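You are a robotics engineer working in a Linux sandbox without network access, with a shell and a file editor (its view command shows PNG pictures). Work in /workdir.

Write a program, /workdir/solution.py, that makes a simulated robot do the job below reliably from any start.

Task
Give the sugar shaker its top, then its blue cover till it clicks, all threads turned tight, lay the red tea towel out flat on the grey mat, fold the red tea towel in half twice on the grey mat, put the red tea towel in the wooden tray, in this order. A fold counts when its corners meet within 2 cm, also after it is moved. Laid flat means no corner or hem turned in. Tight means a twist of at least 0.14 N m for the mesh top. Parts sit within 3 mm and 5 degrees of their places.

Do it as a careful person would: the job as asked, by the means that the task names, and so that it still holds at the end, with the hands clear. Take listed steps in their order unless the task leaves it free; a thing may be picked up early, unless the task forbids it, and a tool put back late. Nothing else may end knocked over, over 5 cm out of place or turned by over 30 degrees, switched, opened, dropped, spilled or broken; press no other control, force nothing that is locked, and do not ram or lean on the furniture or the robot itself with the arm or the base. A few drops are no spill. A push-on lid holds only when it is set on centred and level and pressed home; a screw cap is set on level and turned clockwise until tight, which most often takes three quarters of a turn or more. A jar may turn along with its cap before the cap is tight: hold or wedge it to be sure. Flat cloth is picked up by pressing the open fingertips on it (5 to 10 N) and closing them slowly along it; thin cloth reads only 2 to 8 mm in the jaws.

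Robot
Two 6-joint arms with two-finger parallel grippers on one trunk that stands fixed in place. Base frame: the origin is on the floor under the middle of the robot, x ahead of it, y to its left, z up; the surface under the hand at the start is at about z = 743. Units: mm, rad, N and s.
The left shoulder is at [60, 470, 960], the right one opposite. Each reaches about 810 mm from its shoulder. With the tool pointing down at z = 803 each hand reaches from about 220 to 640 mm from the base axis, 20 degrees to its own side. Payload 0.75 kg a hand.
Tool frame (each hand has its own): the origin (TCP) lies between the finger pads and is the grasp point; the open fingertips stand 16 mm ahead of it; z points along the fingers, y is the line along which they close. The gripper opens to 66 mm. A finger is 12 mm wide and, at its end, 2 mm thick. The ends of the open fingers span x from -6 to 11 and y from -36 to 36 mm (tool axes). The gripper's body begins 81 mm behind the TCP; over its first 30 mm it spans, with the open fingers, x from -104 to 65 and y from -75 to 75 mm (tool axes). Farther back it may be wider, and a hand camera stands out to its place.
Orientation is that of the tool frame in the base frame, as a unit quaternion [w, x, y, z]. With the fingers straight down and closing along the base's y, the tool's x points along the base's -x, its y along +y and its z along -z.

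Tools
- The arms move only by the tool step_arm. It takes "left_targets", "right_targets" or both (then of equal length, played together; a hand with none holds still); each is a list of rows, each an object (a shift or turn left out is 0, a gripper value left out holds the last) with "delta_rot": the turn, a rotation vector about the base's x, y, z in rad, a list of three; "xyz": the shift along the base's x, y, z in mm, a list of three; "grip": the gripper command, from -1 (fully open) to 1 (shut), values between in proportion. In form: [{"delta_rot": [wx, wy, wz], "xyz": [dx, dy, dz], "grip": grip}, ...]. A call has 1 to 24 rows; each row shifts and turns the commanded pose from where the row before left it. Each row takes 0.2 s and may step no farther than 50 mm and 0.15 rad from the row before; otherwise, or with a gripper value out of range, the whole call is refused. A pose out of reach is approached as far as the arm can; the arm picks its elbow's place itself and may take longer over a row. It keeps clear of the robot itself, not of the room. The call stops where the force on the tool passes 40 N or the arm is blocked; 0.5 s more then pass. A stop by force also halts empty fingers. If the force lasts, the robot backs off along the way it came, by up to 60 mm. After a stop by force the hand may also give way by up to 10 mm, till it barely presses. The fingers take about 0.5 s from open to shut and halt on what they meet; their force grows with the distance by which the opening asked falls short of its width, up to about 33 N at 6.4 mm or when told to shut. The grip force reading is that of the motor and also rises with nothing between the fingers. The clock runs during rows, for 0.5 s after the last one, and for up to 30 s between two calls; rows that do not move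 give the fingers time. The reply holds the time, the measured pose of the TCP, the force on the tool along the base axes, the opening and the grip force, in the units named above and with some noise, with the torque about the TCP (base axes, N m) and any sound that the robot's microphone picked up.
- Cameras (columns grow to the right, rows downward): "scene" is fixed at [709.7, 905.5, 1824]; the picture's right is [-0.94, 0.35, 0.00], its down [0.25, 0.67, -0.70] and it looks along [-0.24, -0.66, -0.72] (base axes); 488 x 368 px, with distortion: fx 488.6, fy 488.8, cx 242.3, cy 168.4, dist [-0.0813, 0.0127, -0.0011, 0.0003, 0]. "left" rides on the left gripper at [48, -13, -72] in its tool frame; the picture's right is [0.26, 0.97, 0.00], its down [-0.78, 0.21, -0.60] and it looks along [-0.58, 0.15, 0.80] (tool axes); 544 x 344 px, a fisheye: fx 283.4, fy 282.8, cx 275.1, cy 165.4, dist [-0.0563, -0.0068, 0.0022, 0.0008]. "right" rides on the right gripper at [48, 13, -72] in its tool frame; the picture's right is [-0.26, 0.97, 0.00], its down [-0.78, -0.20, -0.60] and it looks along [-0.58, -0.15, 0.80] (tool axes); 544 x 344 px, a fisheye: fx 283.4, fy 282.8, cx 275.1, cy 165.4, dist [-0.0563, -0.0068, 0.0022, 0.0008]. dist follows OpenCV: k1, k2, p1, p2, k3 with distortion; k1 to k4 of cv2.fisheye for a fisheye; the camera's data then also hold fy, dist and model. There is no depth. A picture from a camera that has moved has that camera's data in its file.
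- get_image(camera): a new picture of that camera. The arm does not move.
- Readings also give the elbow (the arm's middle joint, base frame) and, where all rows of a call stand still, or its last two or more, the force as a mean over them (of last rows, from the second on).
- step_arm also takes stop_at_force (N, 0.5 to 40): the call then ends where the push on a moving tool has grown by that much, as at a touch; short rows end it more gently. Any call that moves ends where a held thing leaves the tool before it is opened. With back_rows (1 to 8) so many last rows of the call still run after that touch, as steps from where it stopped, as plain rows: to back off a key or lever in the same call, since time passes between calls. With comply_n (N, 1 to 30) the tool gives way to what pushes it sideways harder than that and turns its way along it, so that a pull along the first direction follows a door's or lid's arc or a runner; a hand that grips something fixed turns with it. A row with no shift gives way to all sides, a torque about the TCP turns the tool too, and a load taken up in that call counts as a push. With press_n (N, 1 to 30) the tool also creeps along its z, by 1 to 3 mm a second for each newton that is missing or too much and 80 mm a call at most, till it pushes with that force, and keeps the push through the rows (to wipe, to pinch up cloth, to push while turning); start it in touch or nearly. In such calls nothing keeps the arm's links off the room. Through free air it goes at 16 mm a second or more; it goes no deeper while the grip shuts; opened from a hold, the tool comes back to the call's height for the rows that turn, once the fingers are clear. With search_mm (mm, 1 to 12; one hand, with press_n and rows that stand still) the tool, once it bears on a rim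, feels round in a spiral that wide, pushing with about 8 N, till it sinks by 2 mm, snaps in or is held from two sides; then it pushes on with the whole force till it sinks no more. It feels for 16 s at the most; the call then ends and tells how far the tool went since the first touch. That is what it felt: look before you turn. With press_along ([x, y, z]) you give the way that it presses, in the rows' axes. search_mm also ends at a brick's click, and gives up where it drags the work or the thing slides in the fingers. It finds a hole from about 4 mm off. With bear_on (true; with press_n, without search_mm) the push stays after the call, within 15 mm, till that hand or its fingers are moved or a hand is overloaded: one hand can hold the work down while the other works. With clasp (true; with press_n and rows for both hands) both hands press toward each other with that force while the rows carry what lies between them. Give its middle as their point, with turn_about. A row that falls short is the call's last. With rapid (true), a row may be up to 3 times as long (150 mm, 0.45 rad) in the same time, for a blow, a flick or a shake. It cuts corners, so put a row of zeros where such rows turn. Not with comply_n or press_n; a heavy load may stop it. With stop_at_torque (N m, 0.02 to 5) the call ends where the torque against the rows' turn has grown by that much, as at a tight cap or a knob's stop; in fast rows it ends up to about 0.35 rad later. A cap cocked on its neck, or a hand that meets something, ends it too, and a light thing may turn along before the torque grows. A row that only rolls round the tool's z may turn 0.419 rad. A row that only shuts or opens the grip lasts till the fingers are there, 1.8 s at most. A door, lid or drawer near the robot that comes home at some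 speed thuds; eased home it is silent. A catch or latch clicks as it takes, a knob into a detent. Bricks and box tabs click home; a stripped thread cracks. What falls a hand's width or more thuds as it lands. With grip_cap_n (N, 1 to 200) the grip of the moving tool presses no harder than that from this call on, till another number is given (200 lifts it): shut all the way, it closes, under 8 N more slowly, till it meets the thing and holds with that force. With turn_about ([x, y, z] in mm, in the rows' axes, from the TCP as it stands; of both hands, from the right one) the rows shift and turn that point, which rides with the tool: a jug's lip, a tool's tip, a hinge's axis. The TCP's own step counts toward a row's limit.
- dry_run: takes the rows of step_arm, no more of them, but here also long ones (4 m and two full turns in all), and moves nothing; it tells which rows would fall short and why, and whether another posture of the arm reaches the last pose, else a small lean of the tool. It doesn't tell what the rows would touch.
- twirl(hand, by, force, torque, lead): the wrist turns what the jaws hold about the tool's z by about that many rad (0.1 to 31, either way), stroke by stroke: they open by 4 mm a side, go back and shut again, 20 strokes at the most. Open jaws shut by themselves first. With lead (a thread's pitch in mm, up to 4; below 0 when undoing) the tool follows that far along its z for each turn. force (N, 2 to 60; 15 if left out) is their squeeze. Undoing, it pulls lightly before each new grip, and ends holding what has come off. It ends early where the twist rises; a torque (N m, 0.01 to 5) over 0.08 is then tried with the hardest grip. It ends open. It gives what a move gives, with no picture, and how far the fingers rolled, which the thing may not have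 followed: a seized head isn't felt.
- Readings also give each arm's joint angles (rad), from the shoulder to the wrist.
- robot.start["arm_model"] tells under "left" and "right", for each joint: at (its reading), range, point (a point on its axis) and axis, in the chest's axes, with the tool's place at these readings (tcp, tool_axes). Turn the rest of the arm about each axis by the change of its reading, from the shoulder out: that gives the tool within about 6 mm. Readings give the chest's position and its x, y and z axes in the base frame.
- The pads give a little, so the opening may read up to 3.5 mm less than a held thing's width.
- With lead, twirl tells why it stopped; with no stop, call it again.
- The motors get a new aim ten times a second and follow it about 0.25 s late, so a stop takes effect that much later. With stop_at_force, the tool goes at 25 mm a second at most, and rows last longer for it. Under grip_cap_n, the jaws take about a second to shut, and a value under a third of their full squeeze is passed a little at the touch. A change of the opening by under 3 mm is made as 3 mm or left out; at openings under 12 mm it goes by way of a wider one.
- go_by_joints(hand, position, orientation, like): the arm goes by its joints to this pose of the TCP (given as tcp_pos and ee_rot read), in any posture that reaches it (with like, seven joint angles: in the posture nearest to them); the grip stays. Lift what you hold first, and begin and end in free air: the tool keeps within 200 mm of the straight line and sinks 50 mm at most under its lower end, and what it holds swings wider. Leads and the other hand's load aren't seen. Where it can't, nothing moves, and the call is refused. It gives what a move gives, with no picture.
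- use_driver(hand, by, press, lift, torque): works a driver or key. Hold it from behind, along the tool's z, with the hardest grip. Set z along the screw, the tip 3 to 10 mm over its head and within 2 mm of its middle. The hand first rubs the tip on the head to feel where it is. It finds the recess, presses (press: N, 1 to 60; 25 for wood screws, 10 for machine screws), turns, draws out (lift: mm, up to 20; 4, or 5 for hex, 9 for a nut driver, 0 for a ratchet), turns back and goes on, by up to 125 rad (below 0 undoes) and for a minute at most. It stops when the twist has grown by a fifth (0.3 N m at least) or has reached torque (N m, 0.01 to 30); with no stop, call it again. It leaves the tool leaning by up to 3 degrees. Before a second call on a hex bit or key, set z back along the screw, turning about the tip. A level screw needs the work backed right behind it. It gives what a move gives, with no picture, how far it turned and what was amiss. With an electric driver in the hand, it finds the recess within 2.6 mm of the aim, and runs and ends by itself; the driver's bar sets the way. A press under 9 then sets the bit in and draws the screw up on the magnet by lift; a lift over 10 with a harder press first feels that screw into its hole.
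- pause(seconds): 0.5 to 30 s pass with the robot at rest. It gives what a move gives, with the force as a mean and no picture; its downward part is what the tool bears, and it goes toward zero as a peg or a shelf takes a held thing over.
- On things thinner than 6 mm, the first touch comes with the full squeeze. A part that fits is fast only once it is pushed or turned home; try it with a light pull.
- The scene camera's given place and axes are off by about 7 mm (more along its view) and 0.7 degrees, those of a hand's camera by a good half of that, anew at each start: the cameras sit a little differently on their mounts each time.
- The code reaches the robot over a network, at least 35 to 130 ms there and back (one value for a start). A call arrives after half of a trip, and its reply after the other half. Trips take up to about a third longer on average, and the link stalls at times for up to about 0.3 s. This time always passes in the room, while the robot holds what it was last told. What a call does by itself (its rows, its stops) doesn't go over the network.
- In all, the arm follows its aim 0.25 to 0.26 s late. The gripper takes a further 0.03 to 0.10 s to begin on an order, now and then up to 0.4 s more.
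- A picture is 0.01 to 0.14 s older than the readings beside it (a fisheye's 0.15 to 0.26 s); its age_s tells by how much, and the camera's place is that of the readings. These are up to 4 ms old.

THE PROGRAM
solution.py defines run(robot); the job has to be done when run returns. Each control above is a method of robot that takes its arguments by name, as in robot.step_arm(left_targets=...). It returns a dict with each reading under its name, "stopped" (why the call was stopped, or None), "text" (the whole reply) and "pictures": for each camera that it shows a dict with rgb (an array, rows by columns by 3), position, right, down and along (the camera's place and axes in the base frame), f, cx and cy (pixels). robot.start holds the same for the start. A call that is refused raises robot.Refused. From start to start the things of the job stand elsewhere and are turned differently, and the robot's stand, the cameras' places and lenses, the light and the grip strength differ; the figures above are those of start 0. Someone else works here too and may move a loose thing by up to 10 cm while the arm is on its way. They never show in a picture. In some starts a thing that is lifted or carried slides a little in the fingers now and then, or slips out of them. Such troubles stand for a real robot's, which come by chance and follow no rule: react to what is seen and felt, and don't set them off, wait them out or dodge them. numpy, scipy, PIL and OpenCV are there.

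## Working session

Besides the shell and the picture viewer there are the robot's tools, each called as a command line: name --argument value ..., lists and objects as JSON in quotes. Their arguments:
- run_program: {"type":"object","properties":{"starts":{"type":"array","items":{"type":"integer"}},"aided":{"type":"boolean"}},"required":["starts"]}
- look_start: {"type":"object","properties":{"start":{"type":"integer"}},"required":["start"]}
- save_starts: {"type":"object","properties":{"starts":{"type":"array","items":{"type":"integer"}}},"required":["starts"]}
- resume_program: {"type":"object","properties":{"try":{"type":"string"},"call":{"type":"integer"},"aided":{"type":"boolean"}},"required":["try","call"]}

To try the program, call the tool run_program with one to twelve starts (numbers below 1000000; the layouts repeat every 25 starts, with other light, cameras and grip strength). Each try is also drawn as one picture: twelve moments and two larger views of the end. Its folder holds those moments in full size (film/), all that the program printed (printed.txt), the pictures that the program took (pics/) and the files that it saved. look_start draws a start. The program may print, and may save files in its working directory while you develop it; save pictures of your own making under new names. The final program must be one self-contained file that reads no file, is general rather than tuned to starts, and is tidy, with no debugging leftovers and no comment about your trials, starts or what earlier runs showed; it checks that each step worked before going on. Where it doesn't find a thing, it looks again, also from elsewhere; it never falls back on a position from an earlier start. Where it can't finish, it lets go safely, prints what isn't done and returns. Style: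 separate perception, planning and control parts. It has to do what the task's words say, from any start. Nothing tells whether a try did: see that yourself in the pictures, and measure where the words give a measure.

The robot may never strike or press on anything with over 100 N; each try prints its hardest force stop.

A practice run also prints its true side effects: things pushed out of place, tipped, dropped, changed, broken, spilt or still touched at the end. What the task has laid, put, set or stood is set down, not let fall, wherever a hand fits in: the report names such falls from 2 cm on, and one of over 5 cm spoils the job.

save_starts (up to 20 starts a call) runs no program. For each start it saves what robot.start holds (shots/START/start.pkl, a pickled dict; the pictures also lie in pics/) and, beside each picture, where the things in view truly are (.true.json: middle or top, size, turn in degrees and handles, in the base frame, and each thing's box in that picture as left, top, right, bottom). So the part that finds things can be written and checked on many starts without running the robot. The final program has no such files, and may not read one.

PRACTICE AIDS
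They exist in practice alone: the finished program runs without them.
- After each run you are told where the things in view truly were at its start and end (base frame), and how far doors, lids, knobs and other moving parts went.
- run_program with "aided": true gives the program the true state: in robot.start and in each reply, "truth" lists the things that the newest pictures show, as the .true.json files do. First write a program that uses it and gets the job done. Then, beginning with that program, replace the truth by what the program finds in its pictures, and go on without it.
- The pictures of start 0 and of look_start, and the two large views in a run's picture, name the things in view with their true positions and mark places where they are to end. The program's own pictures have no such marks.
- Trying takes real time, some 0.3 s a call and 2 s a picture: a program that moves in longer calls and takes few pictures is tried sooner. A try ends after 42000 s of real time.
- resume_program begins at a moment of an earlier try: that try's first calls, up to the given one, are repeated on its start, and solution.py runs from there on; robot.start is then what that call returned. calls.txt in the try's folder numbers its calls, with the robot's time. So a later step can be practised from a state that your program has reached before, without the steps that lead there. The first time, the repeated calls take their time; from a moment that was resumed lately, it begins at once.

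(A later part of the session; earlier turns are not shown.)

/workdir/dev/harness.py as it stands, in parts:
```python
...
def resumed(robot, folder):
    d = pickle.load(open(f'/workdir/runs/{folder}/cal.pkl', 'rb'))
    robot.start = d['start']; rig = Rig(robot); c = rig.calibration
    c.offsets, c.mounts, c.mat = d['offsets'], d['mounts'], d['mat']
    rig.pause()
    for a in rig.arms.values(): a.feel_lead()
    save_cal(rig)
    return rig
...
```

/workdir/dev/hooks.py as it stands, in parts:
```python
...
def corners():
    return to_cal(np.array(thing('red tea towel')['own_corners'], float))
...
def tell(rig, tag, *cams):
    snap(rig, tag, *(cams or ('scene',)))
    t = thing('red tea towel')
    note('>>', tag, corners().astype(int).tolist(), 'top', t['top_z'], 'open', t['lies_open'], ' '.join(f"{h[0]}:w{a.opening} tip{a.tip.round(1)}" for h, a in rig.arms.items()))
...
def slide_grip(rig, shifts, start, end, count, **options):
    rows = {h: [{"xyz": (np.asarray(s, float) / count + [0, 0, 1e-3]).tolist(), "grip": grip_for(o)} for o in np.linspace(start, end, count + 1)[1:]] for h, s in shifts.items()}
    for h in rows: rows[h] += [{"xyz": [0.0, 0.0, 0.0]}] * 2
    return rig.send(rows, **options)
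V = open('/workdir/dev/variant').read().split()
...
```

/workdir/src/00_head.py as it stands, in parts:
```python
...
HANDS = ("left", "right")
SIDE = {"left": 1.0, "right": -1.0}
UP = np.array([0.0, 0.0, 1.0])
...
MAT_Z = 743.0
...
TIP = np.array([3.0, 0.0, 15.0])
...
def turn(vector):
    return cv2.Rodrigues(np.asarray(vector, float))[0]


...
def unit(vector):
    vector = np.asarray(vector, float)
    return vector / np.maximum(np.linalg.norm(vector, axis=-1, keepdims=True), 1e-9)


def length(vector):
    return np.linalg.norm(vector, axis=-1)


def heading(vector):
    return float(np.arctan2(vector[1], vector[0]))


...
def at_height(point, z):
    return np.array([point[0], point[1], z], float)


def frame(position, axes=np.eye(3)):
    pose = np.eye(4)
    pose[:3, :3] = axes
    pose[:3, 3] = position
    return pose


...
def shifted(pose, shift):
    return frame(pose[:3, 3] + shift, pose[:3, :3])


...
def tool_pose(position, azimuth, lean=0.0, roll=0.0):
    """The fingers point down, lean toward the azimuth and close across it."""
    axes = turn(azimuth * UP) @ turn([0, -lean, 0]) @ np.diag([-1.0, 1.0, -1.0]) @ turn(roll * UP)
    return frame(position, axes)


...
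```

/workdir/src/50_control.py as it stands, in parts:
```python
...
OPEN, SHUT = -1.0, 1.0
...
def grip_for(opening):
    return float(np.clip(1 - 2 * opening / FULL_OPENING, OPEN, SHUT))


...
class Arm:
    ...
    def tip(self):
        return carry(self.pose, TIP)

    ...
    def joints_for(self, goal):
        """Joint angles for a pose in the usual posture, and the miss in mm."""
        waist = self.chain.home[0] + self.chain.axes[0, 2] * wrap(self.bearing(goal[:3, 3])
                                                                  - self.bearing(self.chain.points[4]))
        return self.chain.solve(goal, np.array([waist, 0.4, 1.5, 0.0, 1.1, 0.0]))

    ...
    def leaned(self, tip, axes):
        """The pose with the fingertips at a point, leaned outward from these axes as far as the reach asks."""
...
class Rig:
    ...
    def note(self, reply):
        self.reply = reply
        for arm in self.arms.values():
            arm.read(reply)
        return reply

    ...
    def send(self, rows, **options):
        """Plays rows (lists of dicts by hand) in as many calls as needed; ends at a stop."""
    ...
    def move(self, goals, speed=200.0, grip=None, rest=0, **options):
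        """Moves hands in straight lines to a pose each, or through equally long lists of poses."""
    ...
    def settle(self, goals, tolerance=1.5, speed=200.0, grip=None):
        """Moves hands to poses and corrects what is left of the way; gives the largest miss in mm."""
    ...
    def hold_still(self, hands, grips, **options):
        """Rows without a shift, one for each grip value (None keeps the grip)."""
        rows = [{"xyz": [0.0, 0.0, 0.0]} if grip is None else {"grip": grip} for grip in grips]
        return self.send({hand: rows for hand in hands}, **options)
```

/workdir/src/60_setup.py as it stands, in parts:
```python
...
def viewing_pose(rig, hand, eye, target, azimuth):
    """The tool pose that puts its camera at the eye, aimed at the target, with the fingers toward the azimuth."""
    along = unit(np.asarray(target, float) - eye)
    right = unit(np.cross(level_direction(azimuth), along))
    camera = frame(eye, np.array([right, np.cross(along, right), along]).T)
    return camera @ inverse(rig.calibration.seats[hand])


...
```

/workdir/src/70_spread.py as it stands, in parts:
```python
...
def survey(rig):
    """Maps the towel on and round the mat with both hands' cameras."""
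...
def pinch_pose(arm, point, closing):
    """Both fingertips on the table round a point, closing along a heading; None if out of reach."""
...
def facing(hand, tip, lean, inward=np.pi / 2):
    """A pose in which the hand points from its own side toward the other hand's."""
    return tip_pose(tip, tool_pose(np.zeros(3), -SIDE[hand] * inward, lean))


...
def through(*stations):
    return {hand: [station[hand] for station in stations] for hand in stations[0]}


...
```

```bash
cd /workdir; cat src/20_cloth_vision.py src/70_spread.py
```

```text
# ======================================================================================
# Perception: the towel
# ======================================================================================

def redness(camera):
    """How far each pixel's hue lies toward the towel's red; about 0 for the table, the mat and the wood."""
    red, green, blue = np.log(cv2.GaussianBlur(camera.rgb, (0, 0), 0.7) + 10.0).transpose(2, 0, 1)
    hue = red + blue - 2 * green
    plain = (np.abs(hue) < 0.09) & (green > np.log(80.0))
    hue = hue - (np.median(hue[plain]) if plain.any() else 0.0)
    return np.where((red > green + 0.05) & (red > np.log(45.0)), hue, 0.0).astype(np.float32)


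class ClothMap:
    """The towel's footprint (what all pictures that show a cell show as cloth) and the way its stripes run."""

    STEP = 2.0

    def __init__(self, cameras, z=MAT_Z + 2):
        self.grid = Grid(TABLE_AREA, self.STEP)
        points = np.dstack([self.grid.xy, np.full(self.grid.xy.shape[:2], z)])
        self.seen, bare = np.zeros((2,) + points.shape[:2], bool)
        stripes = np.zeros(points.shape, np.float32)
        for camera in cameras:
            pixels = camera.project(points)
            valid, hue = camera.sees(pixels), sample(redness(camera), pixels)
            red = cv2.morphologyEx((hue > 0.1).astype(np.uint8), cv2.MORPH_OPEN, disc(1))
            cloth = cv2.morphologyEx(red | ~valid, cv2.MORPH_CLOSE, disc(5))
            self.seen |= valid
            bare |= valid & (cloth == 0)
            slope = np.gradient(cv2.GaussianBlur(hue, (0, 0), 1.0))
            angle, weight = 4 * np.arctan2(slope[1], slope[0]), np.hypot(*slope) * cv2.erode(cloth & valid, disc(3))
            stripes += (np.dstack([np.cos(angle), np.sin(angle), np.ones_like(angle)]) * weight[..., None] ** 2)
        stripes = cv2.GaussianBlur(stripes, (0, 0), 5.0)
        self.stripes = stripes[..., :2] / (stripes[..., 2:] + 1e-6)
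        cloth = cv2.morphologyEx((self.seen & ~bare).astype(np.uint8), cv2.MORPH_OPEN, disc(1))
        contours = cv2.findContours(cloth, cv2.RETR_EXTERNAL, cv2.CHAIN_APPROX_NONE)[0]
        contour = max(contours, key=cv2.contourArea, default=np.zeros((0, 1, 2), np.int32))
        self.mask = np.zeros_like(cloth)
        if len(contour):
            cv2.drawContours(self.mask, [contour], 0, 1, -1)
        self.outline = self.grid.place(contour[:, 0])
        self.area = self.mask.sum() * self.STEP ** 2
        self.depths = cv2.distanceTransform(self.mask, cv2.DIST_L2, 5) * self.STEP

    @property
    def centre(self):
        return self.grid.xy[self.mask > 0].mean(0)

    def depth(self, points):
        """How far inside the footprint these points lie."""
        return sample(self.depths, self.grid.cell(points))

    def squareness(self, points, direction):
        """1 where the stripes run along and across the direction, -1 where they run diagonally to it."""
        angle = 4 * heading(direction)
        return sample(self.stripes, self.grid.cell(points)) @ [np.cos(angle), np.sin(angle)]

    def long_hems(self):
        """Long hems that lie on top, the best first: their two ends and the direction into the cloth."""
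        vertices = cv2.approxPolyDP(self.outline.astype(np.float32), 4.0, True)[:, 0].astype(float)
        hems = []
        for start, end in itertools.permutations(vertices, 2):
            along, shortfall = unit(end - start), TOWEL_SIZE[1] - length(end - start)
            inward = np.array([-along[1], along[0]])
            line = np.linspace(start, end, 21)
            if not -20 < shortfall < 50 or self.depth(line[4:-4] + 20 * inward).min() < 5:
                continue
            square = np.sort(self.squareness(line[3:-3] + 22 * inward, along))[:10].mean()
            free = np.mean(self.depth(line - 12 * inward) < 1)
            score = square + 0.3 * free - abs(shortfall) / 100
            if square > 0.3 and free > 0.2:
                hems.append((score, start, end, inward))
        return [hem[1:] for hem in sorted(hems, key=lambda hem: -hem[0])]

    def rectangle(self):
        """The corners of the tightest rectangle round the footprint, and the outline's widest gap to them."""
        corners = cv2.boxPoints(cv2.minAreaRect(self.outline.astype(np.float32))).astype(float)
        rim = np.vstack([np.linspace(a, b, 30) for a, b in zip(corners, np.roll(corners, 1, 0))])
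        return corners, length(rim[:, None] - self.outline).min(1).max()


def lowest_tip(camera, grip):
    """A guess at the lowest point of the towel that hangs from the grip and its width just above, or None."""
    step, across = 1.5, unit(np.cross(grip - camera.position, UP))
    drop, side = np.meshgrid(np.arange(0.0, grip[2] - MAT_Z, step), np.arange(-180.0, 180.0, step), indexing="ij")
    points = grip + side[..., None] * across - drop[..., None] * UP
    pixels = camera.project(points)
    valid = camera.sees(pixels)
    red = cv2.morphologyEx((valid & (sample(redness(camera), pixels) > 0.1)).astype(np.uint8), cv2.MORPH_OPEN, disc(1))
    count, labels, stats, _ = cv2.connectedComponentsWithStats(cv2.morphologyEx(red, cv2.MORPH_CLOSE, disc(6)))
    if count < 2 or stats[1:, cv2.CC_STAT_AREA].max() < 300:
        return None
    towel = labels == 1 + stats[1:, cv2.CC_STAT_AREA].argmax()
    rows, columns = np.nonzero(towel)
    row, column = rows.max(), int(np.median(columns[rows >= rows.max() - 1]))
    if row + 5 > len(valid) or not valid[row:row + 5, max(column - 4, 0):column + 5].all():
        return None
    _, parts = cv2.connectedComponents(towel[max(row - 17, 0):row + 1].astype(np.uint8))
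    own = parts[-1][towel[row]][0]
    return points[row, column], step * np.sum(parts[0] == own)


def meeting_point(eyes, guesses):
    """The point nearest to the lines of sight from the eyes through the guesses."""
    normal, moment = np.zeros((3, 3)), np.zeros(3)
    for eye, guess in zip(eyes, guesses):
        ray = unit(guess - eye)
        weight = (np.eye(3) - 0.999 * np.outer(ray, ray)) / length(guess - eye) ** 2
        normal, moment = normal + weight, moment + weight @ guess
    return np.linalg.solve(normal, moment)


def sheet_heading(headings, widths):
    """The heading of an upright sheet that looks this wide along these headings."""
    candidates = np.radians(np.arange(0.0, 180.0, 3.0))
    shown = np.abs(np.sin(np.array(headings) - candidates[:, None]))
    return candidates[np.argmax(shown @ widths / length(shown))]

# ======================================================================================
# Planning: handling cloth
# ======================================================================================

PINCH_OPENING = 44.0
PINCH_FORCE = 7.0
THINNEST_GRIP = 0.8


def holds_cloth(arm):
    return THINNEST_GRIP < arm.opening < 25.0


def look_down(rig, hand, target, height, swing=0.0):
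    """A picture of a place on the table from above."""
    arm = rig.arms[hand]
    azimuth = arm.bearing(target) + swing
    target = at_height(target, MAT_Z)
    for setback in (0.35, 0.6, 0.9, 1.3):
        eye = target + height * (UP - setback * level_direction(azimuth))
        pose = viewing_pose(rig, hand, eye, target + 0.1 * height * level_direction(azimuth), azimuth)
        if arm.reaches(pose):
            break
    rig.move({hand: pose}, grip=OPEN, rest=3)
    return rig.look(hand)


def survey(rig):
    """Maps the towel on and round the mat with both hands' cameras."""
    centre = at_height(rig.calibration.mat, MAT_Z)
    goals = {}
    for hand in HANDS:
        pose, side = rig.arms[hand].pose, SIDE[hand]
        goals[hand] = [shifted(pose, UP * max(860 - pose[2, 3], 0)),
                       viewing_pose(rig, hand, centre + [-160, 215 * side, 270], centre + [-90, 20 * side, 0], -0.42 * side)]
    rig.move(goals, grip=OPEN, rest=3)
    return ClothMap([rig.look(hand) for hand in HANDS])


def pinch_pose(arm, point, closing):
    """Both fingertips on the table round a point, closing along a heading; None if out of reach."""
    azimuth = min(closing + np.pi / 2, closing - np.pi / 2, key=lambda angle: abs(wrap(angle - arm.bearing(point))))
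    for lean in np.arange(0.0, 0.85, 0.05):
        pose = tip_pose(at_height(point, MAT_Z + 2), tool_pose(np.zeros(3), azimuth, lean))
        if arm.reaches(pose) and arm.reaches(shifted(pose, 60 * UP)):
            return pose
    return None


def pinch_near(cloth, arm, target, closings, margin=6.0):
    """The pinch nearest to the target that has both fingertips well on the cloth."""
    offsets = np.mgrid[-90:91:2, -90:91:2].reshape(2, -1).T
    choices = []
    for closing in closings:
        pads = np.array(list(itertools.product((-PINCH_OPENING / 2, 0, PINCH_OPENING / 2), (-5, 5))))
        depth = cloth.depth(target[:2] + offsets[:, None] + pads @ turn(closing * UP)[:2, :2].T).min(1)
        cost = length(offsets) + 5 * np.clip(margin - depth, 0, None) + 1000 * (depth < 1)
        choices.append((cost.min(), target[:2] + offsets[cost.argmin()], closing))
    for cost, point, closing in sorted(choices, key=lambda choice: choice[0]):
        pose = pinch_pose(arm, point, closing) if cost < 1000 else None
        if pose is not None:
            return pose
    raise Failure("the towel offers no hold within reach")


def pinch(rig, hand, pose):
    """Presses the open fingertips on the cloth and closes them slowly along it."""
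    arm, open_grip = rig.arms[hand], grip_for(PINCH_OPENING)
    rig.move({hand: shifted(pose, 60 * UP)}, grip=open_grip)
    rig.settle({hand: shifted(pose, 20 * UP)}, tolerance=2.5, speed=120.0)
    rig.move({hand: pose}, speed=60.0)
    rig.hold_still([hand], [None] * 4, press_n=PINCH_FORCE)
    rig.hold_still([hand], [None, *np.linspace(open_grip, SHUT, 5)[1:], SHUT], press_n=PINCH_FORCE)
    if not holds_cloth(arm):
        raise Failure("the fingers closed beside the towel")


def carry_cloth(rig, goals, holding, speed=170.0, **options):
    """A move that fails if one of the holding hands loses the towel."""
    reply = rig.move(goals, speed=speed, **options)
    if not all(holds_cloth(rig.arms[hand]) for hand in holding):
        raise Failure("the towel slipped out of the fingers")
    if reply["stopped"]:
        rig.move({hand: goal[-1] if isinstance(goal, list) else goal for hand, goal in goals.items()}, speed=speed)


def let_go(rig, hands, opening=PINCH_OPENING):
    rig.hold_still(hands, [grip_for(opening)])
    rig.move({hand: rig.arms[hand].leaned(rig.arms[hand].tip + 70 * UP, rig.arms[hand].pose) for hand in hands},
             speed=120.0)


# ======================================================================================
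# Planning: spreading the towel
# ======================================================================================

HANG_POINT = np.array([390.0, 0.0, 1310.0])
CATCH_INSET = 20.0


def facing(hand, tip, lean, inward=np.pi / 2):
    """A pose in which the hand points from its own side toward the other hand's."""
    return tip_pose(tip, tool_pose(np.zeros(3), -SIDE[hand] * inward, lean))


def side_by_side(x, y, z, span, lean):
    return {hand: facing(hand, [x, y + SIDE[hand] * span / 2, z], lean) for hand in HANDS}


def through(*stations):
    return {hand: [station[hand] for station in stations] for hand in stations[0]}


def catch_lowest_corner(rig, holder):
    """Takes the hanging towel's lowest corner edge-on with the free hand; gives its distance from the grip."""
    catcher = other(holder)
    eyes, guesses, widths = [], [], []

    def turns(share):
        return np.radians(10 + 85 * share), np.radians(80 + 40 * share)

    def towel_frame(share):
        return frame(HANG_POINT, turn(-SIDE[holder] * turns(share)[0] * UP))

    def catching(share, tip, setback, lean):
        pose = facing(catcher, carry(towel_frame(share), tip), lean, turns(share)[1])
        return shifted(pose, -setback * unit(at_height(pose[:3, 2], 0)))

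    def sight(share, tip, setback, lean):
        carry_cloth(rig, {holder: facing(holder, HANG_POINT, 1.4, turns(share)[0]),
                          catcher: catching(share, tip + 20 * UP, setback, lean)}, [holder], rest=4)
        camera, to_towel = rig.look(catcher, hide_arms=False), inverse(towel_frame(share))
        found = lowest_tip(camera, at_height(carry(towel_frame(share), tip), HANG_POINT[2]))
        if found is None:
            return tip
        eyes.append(carry(to_towel, camera.position))
        guesses.append(carry(to_towel, found[0]))
        widths.append(found[1] / length(found[0] - camera.position))
        return meeting_point(eyes, guesses)

    rig.hold_still([catcher], [OPEN])
    tip = np.array([0.0, 0.0, -400.0])
    for share in (0.9, 0.5, 0.1):
        tip = sight(share, tip, 170.0, 1.1)
    if len(eyes) < 2:
        raise Failure("the hanging towel's lowest corner was not seen")
    sheet = sheet_heading([heading(tip - eye) for eye in eyes], np.array(widths) * length(tip - np.array(eyes)))
    share = min(np.linspace(0, 1, 21), key=lambda share: abs(np.sin(SIDE[holder] * sum(turns(share)) - sheet)))
    for _ in range(2):
        tip = sight(share, tip, 90.0, 1.3)
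        rig.settle({catcher: catching(share, tip + CATCH_INSET * UP, -14.0, 1.3)}, tolerance=4.0, speed=120.0)
        rig.hold_still([catcher], [SHUT])
        if holds_cloth(rig.arms[catcher]):
            return length(tip)
        rig.hold_still([catcher], [OPEN])
    raise Failure("the hanging towel's lowest corner was missed")


def hand_over(rig, holder, span):
    """Leaves the towel to the other hand, which hangs it up."""
    taker, x = other(holder), HANG_POINT[0]
    carry_cloth(rig, side_by_side(x, 0.0, 1120.0, 0.7 * span, 1.0), [taker])
    rig.hold_still([holder], [OPEN])
    carry_cloth(rig, {holder: facing(holder, [x, SIDE[holder] * 280, 1100], 0.9)}, [taker])
    carry_cloth(rig, {taker: facing(taker, HANG_POINT, 1.4),
                      holder: facing(holder, [x, SIDE[holder] * 280, 1000], 1.0)}, [taker])


def lay_diagonal(rig, span):
    """Stretches the towel between opposite corners and draws it onto the mat, so that all corners show."""
    x, y = rig.calibration.mat[:2]
    carry_cloth(rig, through(side_by_side(HANG_POINT[0], 0.0, 1100.0, 0.7 * span, 1.2),
                             side_by_side(x, y / 2, 1060.0, span, 1.1),
                             side_by_side(x + 110, y, 1000.0, span, 1.0), side_by_side(x + 80, y, 915.0, span, 0.9),
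                             side_by_side(x - 90, y, 780.0, span, 0.7), side_by_side(x - 120, y, 760.0, span, 0.7)), HANDS)
    let_go(rig, HANDS, 30.0)


def open_out(rig, place):
    """Picks the heap up, changes hands at its lowest corners and lays it down half open."""
    holder = min(HANDS, key=lambda hand: rig.arms[hand].distance(place))
    arm = rig.arms[holder]
    retire(rig, [other(holder)])
    heap = ClothMap([look_down(rig, holder, place, 260.0, swing) for swing in (-0.4, 0.4)])
    if heap.area < 5000:
        raise Failure("the towel is not where it was seen")
    end = heap.outline[np.argmax(length(heap.outline - heap.centre))]
    pinch(rig, holder, pinch_near(heap, arm, end, np.radians(np.arange(0, 180, 15)), 10.0))
    carry_cloth(rig, {holder: [arm.leaned(arm.tip + 130 * UP, arm.pose),
                               facing(holder, at_height((arm.tip + HANG_POINT) / 2, 1150.0), 1.0, 1.2),
                               facing(holder, HANG_POINT, 1.4)]}, [holder], grip=SHUT)
    for count in range(4):
        span = catch_lowest_corner(rig, holder)
        if count > 0 and span > TOWEL_SIZE[1]:
            return lay_diagonal(rig, min(span - 10, length(TOWEL_SIZE) - 2 * CATCH_INSET - 12))
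        hand_over(rig, holder, span)
        holder = other(holder)
    raise Failure("no two opposite corners of the towel were caught")


def take_hem(rig, cloth, start, end, inward):
    """Pinches both ends of a hem, each after a close look."""
    ends = dict(zip(HANDS, (start, end) if start[1] > end[1] else (end, start)))
    for hand in HANDS:
        close = ClothMap([look_down(rig, hand, ends[hand], 150.0)])
        pinch(rig, hand, pinch_near(close, rig.arms[hand], ends[hand] + 6 * inward, [heading(end - start)]))


def lay_flat(rig, inward):
    """Lifts the towel by the hem that both hands hold and draws it out over the mat, the same side up."""
    arms, mat = rig.arms, mat_frame(rig.calibration.mat)
    hem = arms["left"].tip - arms["right"].tip
    spin = turn(wrap(heading(mat[:3, 1]) - heading(hem)) * UP)
    axes = {hand: spin @ arms[hand].pose[:3, :3] for hand in HANDS}
    body = np.sign(spin @ at_height(inward, 0) @ mat[:3, 0])
    finish = -20 - body * (TOWEL_SIZE[0] / 2 - 12)

    def station(way, height):
        return {hand: arms[hand].leaned(carry(mat, [finish + body * way, SIDE[hand] * length(hem) / 2, height]),
                                        axes[hand]) for hand in HANDS}

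    lifted = {hand: arms[hand].leaned(arms[hand].tip + 60 * UP, arms[hand].pose) for hand in HANDS}
    carry_cloth(rig, through(lifted, station(170, 220), station(220, 330)), HANDS, grip=SHUT, rest=3)
    carry_cloth(rig, through(station(260, 260), station(230, 195), station(40, 25), station(0, 7)), HANDS)
    let_go(rig, HANDS)


def find_towel(rig):
    """Where the towel lies, roughly."""
    retire(rig, HANDS)
    cloth = ClothMap([rig.look("scene")], MAT_Z + 15)
    if cloth.area < 8000:
        raise Failure("the red towel was not found")
    return cloth.centre


def lies_flat(cloth):
    corners, gap = cloth.rectangle()
    sides = np.sort(length(corners - np.roll(corners, 1, 0)))[[0, 2]]
    return gap < 14 and np.all(np.abs(sides - TOWEL_SIZE) < 14)


def spread_step(rig, cloth):
    for start, end, inward in cloth.long_hems()[:1] if cloth is not None and cloth.area > 40000 else []:
        take_hem(rig, cloth, start, end, inward)
        return lay_flat(rig, inward)
    return open_out(rig, find_towel(rig))
```

```bash
cd /workdir; cat dev/harness.py dev/hooks.py dev/f3.py dev/f4.py dev/x4.py dev/build.sh dev/g.sh dev/last.sh dev/sh2.py; ls runs | tail -30
```

```text
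# ---------------------------------------------------------------- development harness
import pickle, time, traceback, os, sys
np.set_printoptions(precision=1, suppress=True, linewidth=200)
LOOKS = []
LOGF = open('log.txt', 'w')
STATE = {'truth': None, 'calls': 0, 't': 0.0}
def note(*a):
    print(f"[{STATE['calls']} {STATE['t']:.0f}s]", *a, file=LOGF, flush=True)
def thing(name):
    return [t for t in STATE['truth'] if t['name'] == name][0]
def brief():
    out = []
    for t in STATE['truth'] or []:
        if t['name'] == 'red tea towel':
            out.append(f"towel own {np.array(t['own_corners']).astype(int).tolist()} top {t['top_z']} open {t['lies_open']}")
        elif t['name'] in ('shaker can', 'mesh top', 'blue cover'):
            out.append(f"{t['name'].split()[1]} {np.array(t['centre']).astype(int).tolist()} y{t['yaw']:.0f} t{t['tilt']}")
    return ' | '.join(out)
class Spy:
    def __init__(self, robot):
        self._r = robot; self.start = robot.start; self.Refused = robot.Refused
        STATE['truth'] = robot.start.get('truth')
    def __getattr__(self, name):
        f = getattr(self._r, name)
        def call(**kw):
            t0 = time.time()
            r = f(**kw)
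            STATE['calls'] += 1; STATE['t'] = r.get('time_s', STATE['t'])
            if r.get('truth'):
                old = {t['name']: t for t in STATE['truth'] or []}; old.update({t['name']: t for t in r['truth']}); STATE['truth'] = list(old.values())
            if name != 'get_image':
                extra = [l for l in r['text'].split('\n') if not l.startswith(('time_s', 'left_', 'right_', 'chest', 'left joints', 'right joints'))]
                opts = {k: v for k, v in kw.items() if not k.endswith('targets')}
                hands = [h for h in HANDS if h + '_targets' in kw or kw.get('hand') == h or name == 'pause']
                note('   .', name, opts or '', [len(kw[k]) for k in kw if k.endswith('targets')], f'{time.time()-t0:.1f}s', *[f"{h[0]} p{r[h+'_tcp_pos']} F{r[h+'_wrist_force']} M{r[h+'_moment']} w{r[h+'_grip_width']} g{r[h+'_grasp_force']}" for h in hands if h+'_tcp_pos' in r], *extra, r['stopped'] and 'STOP:' + r['stopped'] or '')
            return r
        return call
def caller():
    f = sys._getframe(2)
    while f.f_code.co_name.startswith('<') or f.f_code.co_name in ('look_down',): f = f.f_back
    return f.f_code.co_name
_look = Rig.look
def _logged_look(self, name, **kw):
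    c = _look(self, name, **kw)
    d = copy.copy(c).__dict__.copy(); d['rgb'] = c.rgb.astype(np.uint8); d['clear'] = c.clear > 0.5
    LOOKS.append(dict(name=name, cam=d, truth=STATE['truth'], call=STATE['calls'], tag=STATE.get('tag') or caller(), mat=self.calibration.mat.copy(),
                      poses={h: a.pose for h, a in self.arms.items()}, opening={h: a.opening for h, a in self.arms.items()}))
    note('look', len(LOOKS) - 1, name, LOOKS[-1]['tag'], brief())
    return c
Rig.look = _logged_look
def snap(rig, tag, *names):
    STATE['tag'] = tag
    out = [rig.look(n) for n in names]
    STATE['tag'] = ''
    return out
def save_cal(rig):
    c = rig.calibration
    pickle.dump(dict(start={k: v for k, v in rig.robot.start.items() if k != 'pictures'} | {'pictures': {k: dict(v) for k, v in rig.robot.start['pictures'].items()}},
                     offsets=c.offsets, mounts=c.mounts, mat=c.mat), open('cal.pkl', 'wb'))
    note('cal', c.mat, c.offsets['left'] * 1000, c.offsets['right'] * 1000, c.mounts['left'][:3], c.mounts['right'][:3])
def resumed(robot, folder):
    d = pickle.load(open(f'/workdir/runs/{folder}/cal.pkl', 'rb'))
    robot.start = d['start']; rig = Rig(robot); c = rig.calibration
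    c.offsets, c.mounts, c.mat = d['offsets'], d['mounts'], d['mat']
    rig.pause()
    for a in rig.arms.values(): a.feel_lead()
    save_cal(rig)
    return rig
def run(robot):
    try:
        experiment(Spy(robot))
    except BaseException as e:
        note(traceback.format_exc()); print('EXC', repr(e)[:200])
    finally:
        pickle.dump(LOOKS, open('looks.pkl', 'wb'))
def variant():
    import re
    return int(re.search(r'start(\d+)', os.getcwd()).group(1))
RIG = []
def to_cal(points):
    m = thing('grey mat'); true = frame(m['top'], turn(np.radians(m['yaw'] + 90) * UP))
    return carry(mat_frame(RIG[-1].calibration.mat) @ inverse(true), points)
_init = Rig.__init__
def _kept(self, robot): _init(self, robot); RIG.append(self)
Rig.__init__ = _kept
def corners():
    return to_cal(np.array(thing('red tea towel')['own_corners'], float))
def hook(name, after=None):
    f = globals()[name]
    def g(*a, **k):
        try:
            r = f(*a, **k)
        except Failure as e:
            note('<', name, 'FAILED', e); raise
        note('<', name, after(r, *a) if after else '')
        return r
    globals()[name] = g
def grips(rig):
    return ' '.join(f"{h[0]}:w{a.opening} tip{a.tip.round(1)}" for h, a in rig.arms.items() if a.opening < 30)
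hook('pinch', lambda r, rig, hand, pose: f"{hand} aim {carry(pose, TIP)} lean {np.arccos(-pose[2,2]):.2f} {grips(rig)}")
def _caught(r, rig, holder):
    if STATE['truth']: rig.look('scene'); return f"span {r:.0f} {grips(rig)} d {[length(corners() - a.tip).round().tolist() for a in rig.arms.values()]}"
    return f"span {r:.0f} {grips(rig)}"
hook('catch_lowest_corner', _caught)
hook('sheet_heading', lambda r, h, w: f"{np.degrees(r):.0f} from {np.degrees(h)} {w}")
hook('lay_diagonal'); hook('lay_flat')
def safe(rig):
    rig.hold_still(HANDS, [OPEN]); retire(rig, HANDS)
def flatten(rig, tries=6):
    cloth = None
    for k in range(tries):
        try:
            spread_step(rig, cloth)
        except Failure as e:
            note('FAIL', e); safe(rig)
        cloth = survey(rig)
        if cloth.area > 3000:
            c, gap = cloth.rectangle(); note('SURVEY', cloth.area, length(c - np.roll(c, 1, 0))[:2], round(gap, 1), 'hems', len(cloth.long_hems()), brief().split('towel')[-1])
            if lies_flat(cloth): return cloth
def run_number():
    import re
    return int(re.search(r'/(\d+)_[^/]*$', os.getcwd()).group(1))
def tell(rig, tag, *cams):
    snap(rig, tag, *(cams or ('scene',)))
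    t = thing('red tea towel')
    note('>>', tag, corners().astype(int).tolist(), 'top', t['top_z'], 'open', t['lies_open'], ' '.join(f"{h[0]}:w{a.opening} tip{a.tip.round(1)}" for h, a in rig.arms.items()))
def named_corners():
    c = corners(); m = c.mean(0)
    return {(f, h): int(np.argmax((c - m)[:, 0] * (1 if f == 'far' else -1) + (c - m)[:, 1] * SIDE[h])) for f in ('far', 'near') for h in HANDS}
def slide_grip(rig, shifts, start, end, count, **options):
    rows = {h: [{"xyz": (np.asarray(s, float) / count + [0, 0, 1e-3]).tolist(), "grip": grip_for(o)} for o in np.linspace(start, end, count + 1)[1:]] for h, s in shifts.items()}
    for h in rows: rows[h] += [{"xyz": [0.0, 0.0, 0.0]}] * 2
    return rig.send(rows, **options)
V = open('/workdir/dev/variant').read().split()
def pinch2(rig, poses, shifts, opening, force=7.0):
    g = grip_for(opening)
    rig.move({h: shifted(p, 60 * UP) for h, p in poses.items()}, grip=g)
    rig.settle({h: shifted(p, 15 * UP) for h, p in poses.items()}, tolerance=2.5, speed=120.0)
    rig.move(poses, speed=60.0)
    rig.hold_still(list(poses), [None] * 3, press_n=force)
    slide_grip(rig, shifts, opening, 0, 10, press_n=force)
    note('closed', [(rig.arms[h].opening, rig.reply[h + '_grasp_force']) for h in poses])
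    rig.hold_still(list(poses), [grip_for(8.0), SHUT, None])
    note('capped', [(rig.arms[h].opening, rig.reply[h + '_grasp_force']) for h in poses])
    tell(rig, 'pinched', *poses)
def experiment(robot):
    rig = resumed(robot, '009_start1'); note('variant', V)
    tell(rig, 'start'); c = corners(); n = named_corners()
    X, Y = np.eye(3)[:2]; arms = rig.arms
    op = float(V[0]); poses = {}
    for h in HANDS:
        far, near = c[n['far', h]], c[n['near', h]]; way = unit(at_height(far - near, 0))
        poses[h] = pinch_pose(arms[h], far - 140 * way - SIDE[h] * 13 * Y, heading(way))
    pinch2(rig, poses, {h: np.zeros(3) for h in HANDS}, op)
    a = {h: arms[h].tip for h in HANDS}; ax = {h: arms[h].pose[:3, :3] for h in HANDS}
    def st(x, z, tilt=0.0):
        return {h: tip_pose([x, a[h][1], MAT_Z + z], turn(-Y * tilt) @ ax[h]) for h in HANDS}
    x0 = np.mean([a[h][0] for h in HANDS])
    rig.move(through(st(x0, 60), st(x0 + 20, 160), st(x0 + 60, 160)), speed=120.0, rest=3); tell(rig, 'top', 'scene', 'left', 'right')
    rig.move(through(st(500, 120), st(440, 90), st(390, 50, 0.2), st(340, 18, 0.4)), speed=100.0)
    rig.settle(st(320, 8, 0.4), speed=80.0, tolerance=3.0); tell(rig, 'placed', 'left', 'right')
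    rig.hold_still(HANDS, [grip_for(14)]); tell(rig, 'opened', 'left', 'right')
    rig.move({h: shifted(arms[h].pose, 70 * UP - 25 * X) for h in HANDS}, speed=80.0, rest=2); tell(rig, 'lifted', 'left', 'right')
    survey(rig); tell(rig, 'end'); c = corners(); note('>> GAPS', [(c[n['far', h]] - c[n['near', h]]).round() for h in HANDS])
def spread4(): 
    c = corners(); return max(length(a - b) for a in c for b in c).round(1)
def experiment(robot):
    rig = resumed(robot, '009_start1'); note('variant', V)
    tell(rig, 'start'); c = corners()
    X, Y = np.eye(3)[:2]; arms = rig.arms; h = 'right'; arm = arms[h]
    op, force, inset = map(float, V[:3])
    le, ri = c[c[:, 1] > c[:, 1].mean()].mean(0), c[c[:, 1] < c[:, 1].mean()].mean(0); way = unit(at_height(le - ri, 0))
    pose = shifted(pinch_pose(arm, (le + ri) / 2 - inset * X, heading(way)), 2 * UP)
    rig.move({'left': facing('left', [500, 330, 900], 1.0, 1.9), h: shifted(pose, 40 * UP)}, grip=grip_for(op))
    rig.settle({h: shifted(pose, 15 * UP)}, tolerance=2.5, speed=120.0)
    rig.move({h: pose}, speed=60.0)
    rig.hold_still([h], [None] * 3, press_n=force)
    slide_grip(rig, {h: np.zeros(3)}, op, 0, 12, press_n=force); w = arm.opening
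    rig.hold_still([h], [grip_for(w + 4), SHUT, None]); note('closed', w, arm.opening, rig.reply[h + '_grasp_force'])
    tell(rig, 'pinched', h); note('>> moved', (corners() - c)[:, :2].round().tolist())
    a = arm.tip; ax = arm.pose[:3, :3]
    def st(y, z, tilt=0.0):
        return {h: arm.leaned([a[0], a[1] + y, MAT_Z + z], frame(a, turn(X * tilt) @ ax))}
    rig.move(st(0, 80), speed=100.0, rest=2); tell(rig, 'top', 'left', 'right')
    rig.move(st(0, 150), speed=100.0, rest=2); tell(rig, 'top', 'left', 'right')
    rig.move(st(0, 260), speed=100.0, rest=3); tell(rig, 'top', 'left', 'right')
    if spread4() > 110: return
    rig.move(through(st(70, 260), st(60, 215), st(-10, 150), st(-80, 80, 0.2), st(-140, 22, 0.4)), speed=100.0)
    rig.settle(st(-160, 10, 0.4), speed=80.0, tolerance=3.0); tell(rig, 'placed', 'right'); note('>> spread', spread4())
    rig.hold_still([h], [grip_for(18)])
    rig.move({h: shifted(arm.pose, 70 * UP - 25 * Y)}, speed=80.0, rest=2)
    survey(rig); tell(rig, 'end'); note('>> spread', spread4())
def experiment(robot):
    rig = Rig(robot); calibrate(rig); save_cal(rig)
    cloth = flatten(rig, 4)
    print('flat' if cloth is not None else 'not flat')
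#!/bin/bash
cd /workdir
if [ -z "$1" ]; then cat src/*.py > solution.py; else cat src/[0-8]*.py dev/harness.py $(for n in "$@"; do echo dev/$n.py; done) > solution.py; fi
python3 -c "import ast;ast.parse(open('solution.py').read())" && date
#!/bin/bash
# g.sh run pattern
cd /workdir; grep -E "${2:->>|closed|capped|Error|STOP|reach|FAIL}" runs/$1/log.txt | sed 's/np.float64//g; s/array//g; s/\.0\b//g' | cut -c1-${3:-260}
#!/bin/bash
# last.sh tags [cols scale]
date; cd /workdir/dev; R=$(ls ../runs | tail -1); echo $R; ./g.sh $R; python3 sh2.py ${2:-4} ${3:-0.7} $R:$1
from lib import *
# sh2.py cols scale run:idx,idx ... 
ims=[]
for a in sys.argv[3:]:
    run,sel=a.split(':'); L=looks(run); idx=[]
    for t in sel.split(','):
        if t.lstrip('-').isdigit(): idx.append(int(t)%len(L))
        elif '..' in t: idx+=list(range(int(t.split('..')[0]),min(int(t.split('..')[1])+1,len(L))))
        else: idx+=[i for i,l in enumerate(L) if l['tag']==t]
    for i in idx:
        l=L[i]; im=bgr(l['cam'].rgb)
        if 'corners' in l:
            for k,u in enumerate(l['cam'].project(l['corners'])):
                if abs(u).max()<2000: cv2.circle(im,tuple(u.round().astype(int)),2,(0,255,0),-1); cv2.putText(im,str(k),tuple(u.round().astype(int)+3),0,0.4,(0,255,0),1)
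        ims.append(label(im,f"{run[-7:]} {i} {l['name']} {l['tag']} {l['opening'].get(l['name'],'')}"))
mont(ims,'/workdir/view/a.png',int(sys.argv[1]),float(sys.argv[2]))
007_start1
007_start2
007_start3
007_start4
007_start5
008_start0
008_start1
008_start2
008_start3
008_start4
008_start5
008_start6
008_start7
009_start0
009_start1
009_start2
009_start3
009_start4
009_start5
009_start6
009_start7
010_start1
011_start1
012_start1
013_start1
014_start1
015_start1
016_start1
017_start1
018_start1
```

```bash
cd /workdir; cat > dev/g1.py <<'E'
def finger_pose(point, axes, opening):
    """pose with the lower fingertip's inner edge at the point"""
    s = -np.sign(axes[2, 1]) or 1.0
    return frame(np.asarray(point, float) - axes[:3, :3] @ (TIP + [0, s * opening / 2, 0]), axes[:3, :3])
def scoop_pose(arm, point, azimuth, lean, opening):
    c = [finger_pose(point, tool_pose(np.zeros(3), azimuth, lean, r), opening) for r in (np.pi / 2, -np.pi / 2)]
    note('scoop', arm.hand, [(arm.joints_for(p)[0].round(2).tolist(), round(arm.joints_for(p)[1], 1)) for p in c])
    return min(c, key=lambda p: abs(arm.joints_for(p)[0][5]) + arm.joints_for(p)[1])
def experiment(robot):
    rig = resumed(robot, '009_start1'); note('variant', V)
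    tell(rig, 'start'); c = corners()
    X, Y = np.eye(3)[:2]; arms = rig.arms
    ends = {'left': c[c[:, 1] > c[:, 1].mean()], 'right': c[c[:, 1] < c[:, 1].mean()]}
    op = 44.0; lean = {'left': 0.6, 'right': 1.0}; poses = {}
    for h in HANDS:
        y = SIDE[h] * (SIDE[h] * ends[h][:, 1]).max()
        poses[h] = scoop_pose(arms[h], [ends[h][:, 0].mean() - 68, y + SIDE[h] * 14, MAT_Z + 3], -SIDE[h] * np.pi / 2, lean[h], op)
    rig.move({h: shifted(p, 60 * UP) for h, p in poses.items()}, grip=grip_for(op))
    rig.settle({h: shifted(p, 12 * UP) for h, p in poses.items()}, tolerance=2.5, speed=120.0)
    rig.move(poses, speed=60.0)
    rig.hold_still(HANDS, [None] * 3, press_n=5.0, press_along=[0, 0, -1]); tell(rig, 'down', *HANDS)
    for k in range(2):
        rig.send({h: [{"xyz": [0, -SIDE[h] * 4.0, 0]}] * 6 + [{"xyz": [0.0, 0.0, 0.0]}] * 2 for h in HANDS}, press_n=5.0, press_along=[0, 0, -1]); tell(rig, 'slid', *HANDS)
    rig.hold_still(HANDS, [SHUT, None]); tell(rig, 'shut', *HANDS)
    rig.move({h: shifted(arms[h].pose, 70 * UP - SIDE[h] * 20 * Y) for h in HANDS}, speed=100.0, rest=2); tell(rig, 'lifted', 'scene', *HANDS)
E
dev/build.sh hooks g1
```

```text
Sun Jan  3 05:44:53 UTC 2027
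```

resume_program --try "014_start1" --call 174 --aided true

```text
start 1: the program ran to its end; ended at 304 s after 25 calls; force stops 0; side effects: red towel is still touched; picture: runs/019_start1/film.png
truly, at the start (base frame, mm): shaker can middle [684.0, -273.0, 781.0], turned -67.0 degrees; mesh top middle [651.0, -395.0, 750.0], turned -125.0 degrees; blue cover middle [712.0, 243.0, 746.0], turned -71.0 degrees; red tea towel middle [428.0, 441.0, 762.0], its own corners [[390.0, 416.0, 742.0], [424.0, 328.0, 741.0], [496.0, 342.0, 770.0], [512.0, 543.0, 741.0]], 26% lying open; grey mat top [443.0, 40.0, 743.0], turned -90.0 degrees; linen tray top [411.0, -356.0, 745.0], turned -89.0 degrees; tea towel middle [68.0, 1048.0, 913.0], its own corners [[-46.0, 881.0, 911.0], [-41.0, 883.0, 913.0], [-43.0, 890.0, 914.0], [-42.0, 894.0, 916.0]], 26% lying open; wooden tray middle [411.0, -356.0, 752.0], turned -89.0 degrees
truly, at the end (base frame, mm): shaker can middle [684.0, -273.0, 781.0], turned -67.0 degrees; mesh top middle [651.0, -395.0, 750.0], turned -125.0 degrees; blue cover middle [712.0, 243.0, 746.0], turned -71.0 degrees; red tea towel middle [384.0, 35.0, 762.0], its own corners [[436.0, 209.0, 816.0], [436.0, 239.0, 746.0], [445.0, -169.0, 750.0], [388.0, -142.0, 802.0]], 45% lying open; grey mat top [443.0, 40.0, 743.0], turned -90.0 degrees; linen tray top [406.0, -337.0, 745.0], turned -93.0 degrees; wooden tray middle [406.0, -337.0, 752.0], turned -93.0 degrees
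```

```bash
cd /workdir; dev/last.sh down,slid,shut,lifted 4 0.7; R=$(ls runs | tail -1); grep -E "scoop|press_n" runs/$R/log.txt | cut -c1-330
```

```text
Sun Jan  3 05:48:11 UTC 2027
019_start1
[2 285s] >> start [[442, 248, 747], [437, 250, 744], [444, -164, 750], [440, -163, 757]] top 757 open 0.51 l:w65.6 tip[292.2 211.3 929. ] r:w66 tip[ 292.1 -116.1  929.6]
[9 292s] >> down [[442, 248, 747], [437, 250, 744], [444, -164, 750], [440, -163, 757]] top 757 open 0.51 l:w44 tip[371.6 246.  757.3] r:w42.8 tip[ 377.4 -163.8  773.6]
[13 295s] >> slid [[443, 247, 747], [438, 249, 744], [444, -160, 747], [442, -160, 753]] top 759 open 0.5 l:w44 tip[369.7 223.1 757.4] r:w43.2 tip[ 376.8 -141.7  766.2]
[17 299s] >> slid [[443, 229, 744], [439, 230, 744], [438, -152, 751], [437, -154, 752]] top 769 open 0.45 l:w44 tip[371.8 200.  757.9] r:w43.6 tip[ 378.1 -119.5  766.6]
[21 302s] >> shut [[433, 232, 746], [434, 233, 744], [440, -158, 751], [423, -153, 747]] top 774 open 0.45 l:w1.6 tip[370.1 199.8 754.7] r:w2.4 tip[ 377.9 -119.5  766.1]
[25 304s] >> lifted [[434, 216, 816], [433, 246, 746], [449, -161, 750], [392, -135, 802]] top 840 open 0.45 l:w1.6 tip[371.2 180.4 825.4] r:w2.4 tip[378.3 -98.6 833.3]
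[2 285s] scoop left [([0.32, 0.46, 2.2, 1.18, 0.62, -3.05], np.float64(160.7)), ([0.32, 0.47, 2.18, 1.16, 0.63, -0.7], np.float64(0.0))]
[2 285s] scoop right [([0.37, 0.66, 2.11, 1.68, 0.91, -1.13], np.float64(0.0)), ([0.37, 0.65, 2.13, 1.7, 0.91, -3.05], np.float64(246.8))]
[6 291s]    . step_arm {'press_n': 5.0, 'press_along': [0, 0, -1]} [3, 3] 2.4s l p[371.3, 249.4, 765.7] F[-7.2, 6.5, 15.7] M[0.42, 0.26, 0.02] w44.0 g0.1 r p[378.0, -177.2, 787.3] F[0.2, 1.9, 6.7] M[-0.31, 0.08, 0.09] w42.8 g0.0 
[10 294s]    . step_arm {'press_n': 5.0, 'press_along': [0, 0, -1]} [8, 8] 9.0s l p[369.0, 226.4, 765.9] F[-4.9, 3.7, 8.6] M[-0.04, 0.2, -0.1] w44.0 g0.1 r p[377.6, -155.1, 779.9] F[-4.3, -4.7, 11.3] M[0.01, 0.13, 0.12] w43.2 g0.0 
[14 298s]    . step_arm {'press_n': 5.0, 'press_along': [0, 0, -1]} [8, 8] 14.0s l p[370.8, 202.7, 766.6] F[-3.7, 4.4, 7.9] M[-0.01, 0.18, -0.13] w44.0 g0.1 r p[379.0, -133.0, 780.1] F[-3.2, -6.7, 10.0] M[-0.35, -0.03, 0.1] w43.6 g0.1 
```

View /workdir/view/a.png

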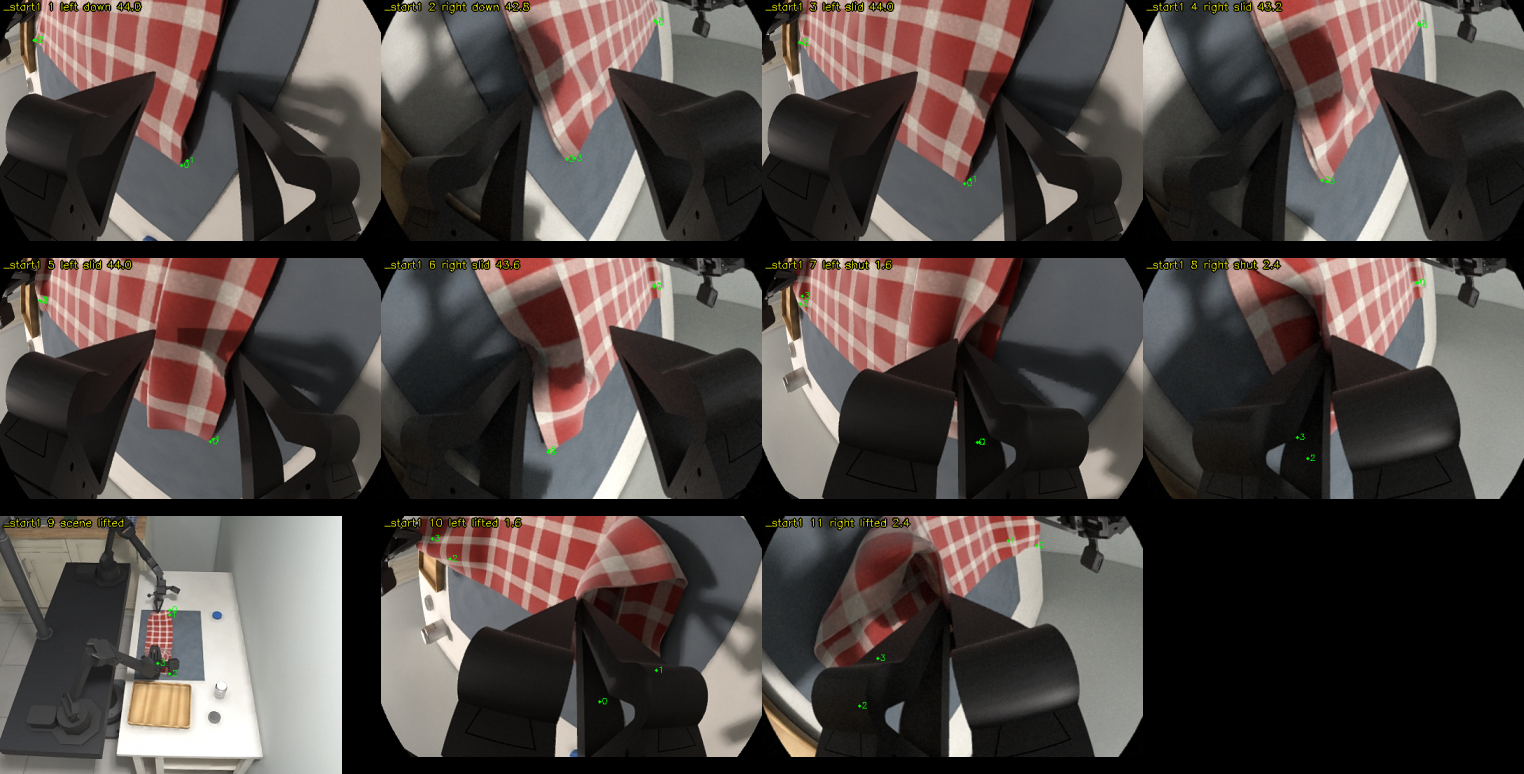

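```bash
cd /workdir; cat >> dev/hooks.py <<'E'
def spread4():
    c = corners(); return max(length(a - b) for a in c for b in c).round(1)
def pairs():
    c = corners(); return (c[0] - c[1]).round().tolist(), (c[3] - c[2]).round().tolist()
E
cat > dev/g2.py <<'E'
def experiment(robot):
    rig = resumed(robot, '009_start1'); note('variant', V)
    tell(rig, 'start'); c = corners()
    X, Y = np.eye(3)[:2]; arms = rig.arms; h = 'right'; arm = arms[h]
    op, force, inset, lift = map(float, V[:4])
    le, ri = c[c[:, 1] > c[:, 1].mean()].mean(0), c[c[:, 1] < c[:, 1].mean()].mean(0); way = unit(at_height(le - ri, 0))
    mid = (le + ri) / 2
    pose = shifted(pinch_pose(arm, mid - inset * X, heading(way)), 2 * UP)
    watch = viewing_pose(rig, 'left', np.array([560, 190, 860.]), at_height(mid - 30 * X, 760), -2.2)
    rig.move({'left': watch, h: shifted(pose, 40 * UP)}, grip=grip_for(op))
    rig.settle({h: shifted(pose, 15 * UP)}, tolerance=2.5, speed=120.0)
    rig.move({h: pose}, speed=60.0)
    rig.hold_still([h], [None] * 3, press_n=force); z0 = arm.tip[2]
    slide_grip(rig, {h: np.zeros(3)}, op, 0, 12, press_n=force); w = arm.opening
    rig.hold_still([h], [grip_for(w + 4), SHUT, None]); note('closed', w, arm.opening, rig.reply[h + '_grasp_force'])
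    tell(rig, 'ridge', 'left', h); note('>> pairs', pairs())
    a = arm.tip; ax = arm.pose[:3, :3]
    def st(x, y, z, tilt=0.0):
        return {h: arm.leaned([x, a[1] + y, z0 + z], frame(a, turn(X * tilt) @ ax))}
    rig.move(st(a[0], 0, lift), speed=80.0, rest=2); tell(rig, 'ridge', 'left', h); note('>> pairs', pairs())
    rig.move(st(a[0], 0, 8), speed=80.0, rest=2); tell(rig, 'ridge', 'left', h)
    rig.hold_still([h], [grip_for(50)]); tell(rig, 'ridge', 'left', h); note('>> pairs', pairs())
    xm = mid[0] - 68
    rig.settle(st(xm, 0, 6), speed=60.0); tell(rig, 'ridge', 'left', h)
    rig.hold_still([h], [SHUT, None]); note('closed', arm.opening, rig.reply[h + '_grasp_force']); tell(rig, 'ridge', 'left', h); note('>> pairs', pairs())
    rig.move(st(xm, 0, 120), speed=100.0, rest=2); tell(rig, 'top', 'left')
    rig.move(st(xm, 0, 240), speed=100.0, rest=3); tell(rig, 'top', 'left', 'scene'); note('>> spread', spread4())
    rig.move({'left': facing('left', [500, 330, 900], 1.0, 1.9)})
    rig.move(through(st(xm, 70, 240), st(xm, 60, 195), st(xm, -10, 130), st(xm, -80, 65, 0.2), st(xm, -125, 22, 0.4)), speed=100.0)
    rig.settle(st(xm, -140, 10, 0.5), speed=80.0, tolerance=3.0); tell(rig, 'placed', 'left', 'right'); note('>> spread', spread4())
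    rig.hold_still([h], [grip_for(18)])
    rig.move({h: shifted(arm.pose, 70 * UP - 25 * Y)}, speed=80.0, rest=2)
    survey(rig); tell(rig, 'end'); note('>> spread', spread4())
E
echo "62 8 112 35" > dev/variant; dev/build.sh hooks g2
```

```text
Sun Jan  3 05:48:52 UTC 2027
```

resume_program --try "014_start1" --call 174 --aided true

```text
start 1: the program ran to its end; ended at 336 s after 46 calls; force stops 0; side effects: none; picture: runs/020_start1/film.png
truly, at the start (base frame, mm): shaker can middle [684.0, -273.0, 781.0], turned -67.0 degrees; mesh top middle [651.0, -395.0, 750.0], turned -125.0 degrees; blue cover middle [712.0, 243.0, 746.0], turned -71.0 degrees; red tea towel middle [428.0, 441.0, 762.0], its own corners [[390.0, 416.0, 742.0], [424.0, 328.0, 741.0], [496.0, 342.0, 770.0], [512.0, 543.0, 741.0]], 26% lying open; grey mat top [443.0, 40.0, 743.0], turned -90.0 degrees; linen tray top [411.0, -356.0, 745.0], turned -89.0 degrees; tea towel middle [68.0, 1048.0, 913.0], its own corners [[-46.0, 881.0, 911.0], [-41.0, 883.0, 913.0], [-43.0, 890.0, 914.0], [-42.0, 894.0, 916.0]], 26% lying open; wooden tray middle [411.0, -356.0, 752.0], turned -89.0 degrees
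truly, at the end (base frame, mm): shaker can middle [684.0, -273.0, 781.0], turned -67.0 degrees; mesh top middle [651.0, -395.0, 750.0], turned -125.0 degrees; blue cover middle [712.0, 243.0, 746.0], turned -71.0 degrees; red tea towel middle [371.0, -37.0, 753.0], its own corners [[444.0, 64.0, 746.0], [443.0, 51.0, 744.0], [425.0, 48.0, 744.0], [402.0, 7.0, 744.0]], 25% lying open; grey mat top [443.0, 40.0, 743.0], turned -90.0 degrees; linen tray top [411.0, -356.0, 745.0], turned -89.0 degrees; wooden tray middle [411.0, -356.0, 752.0], turned -89.0 degrees
```

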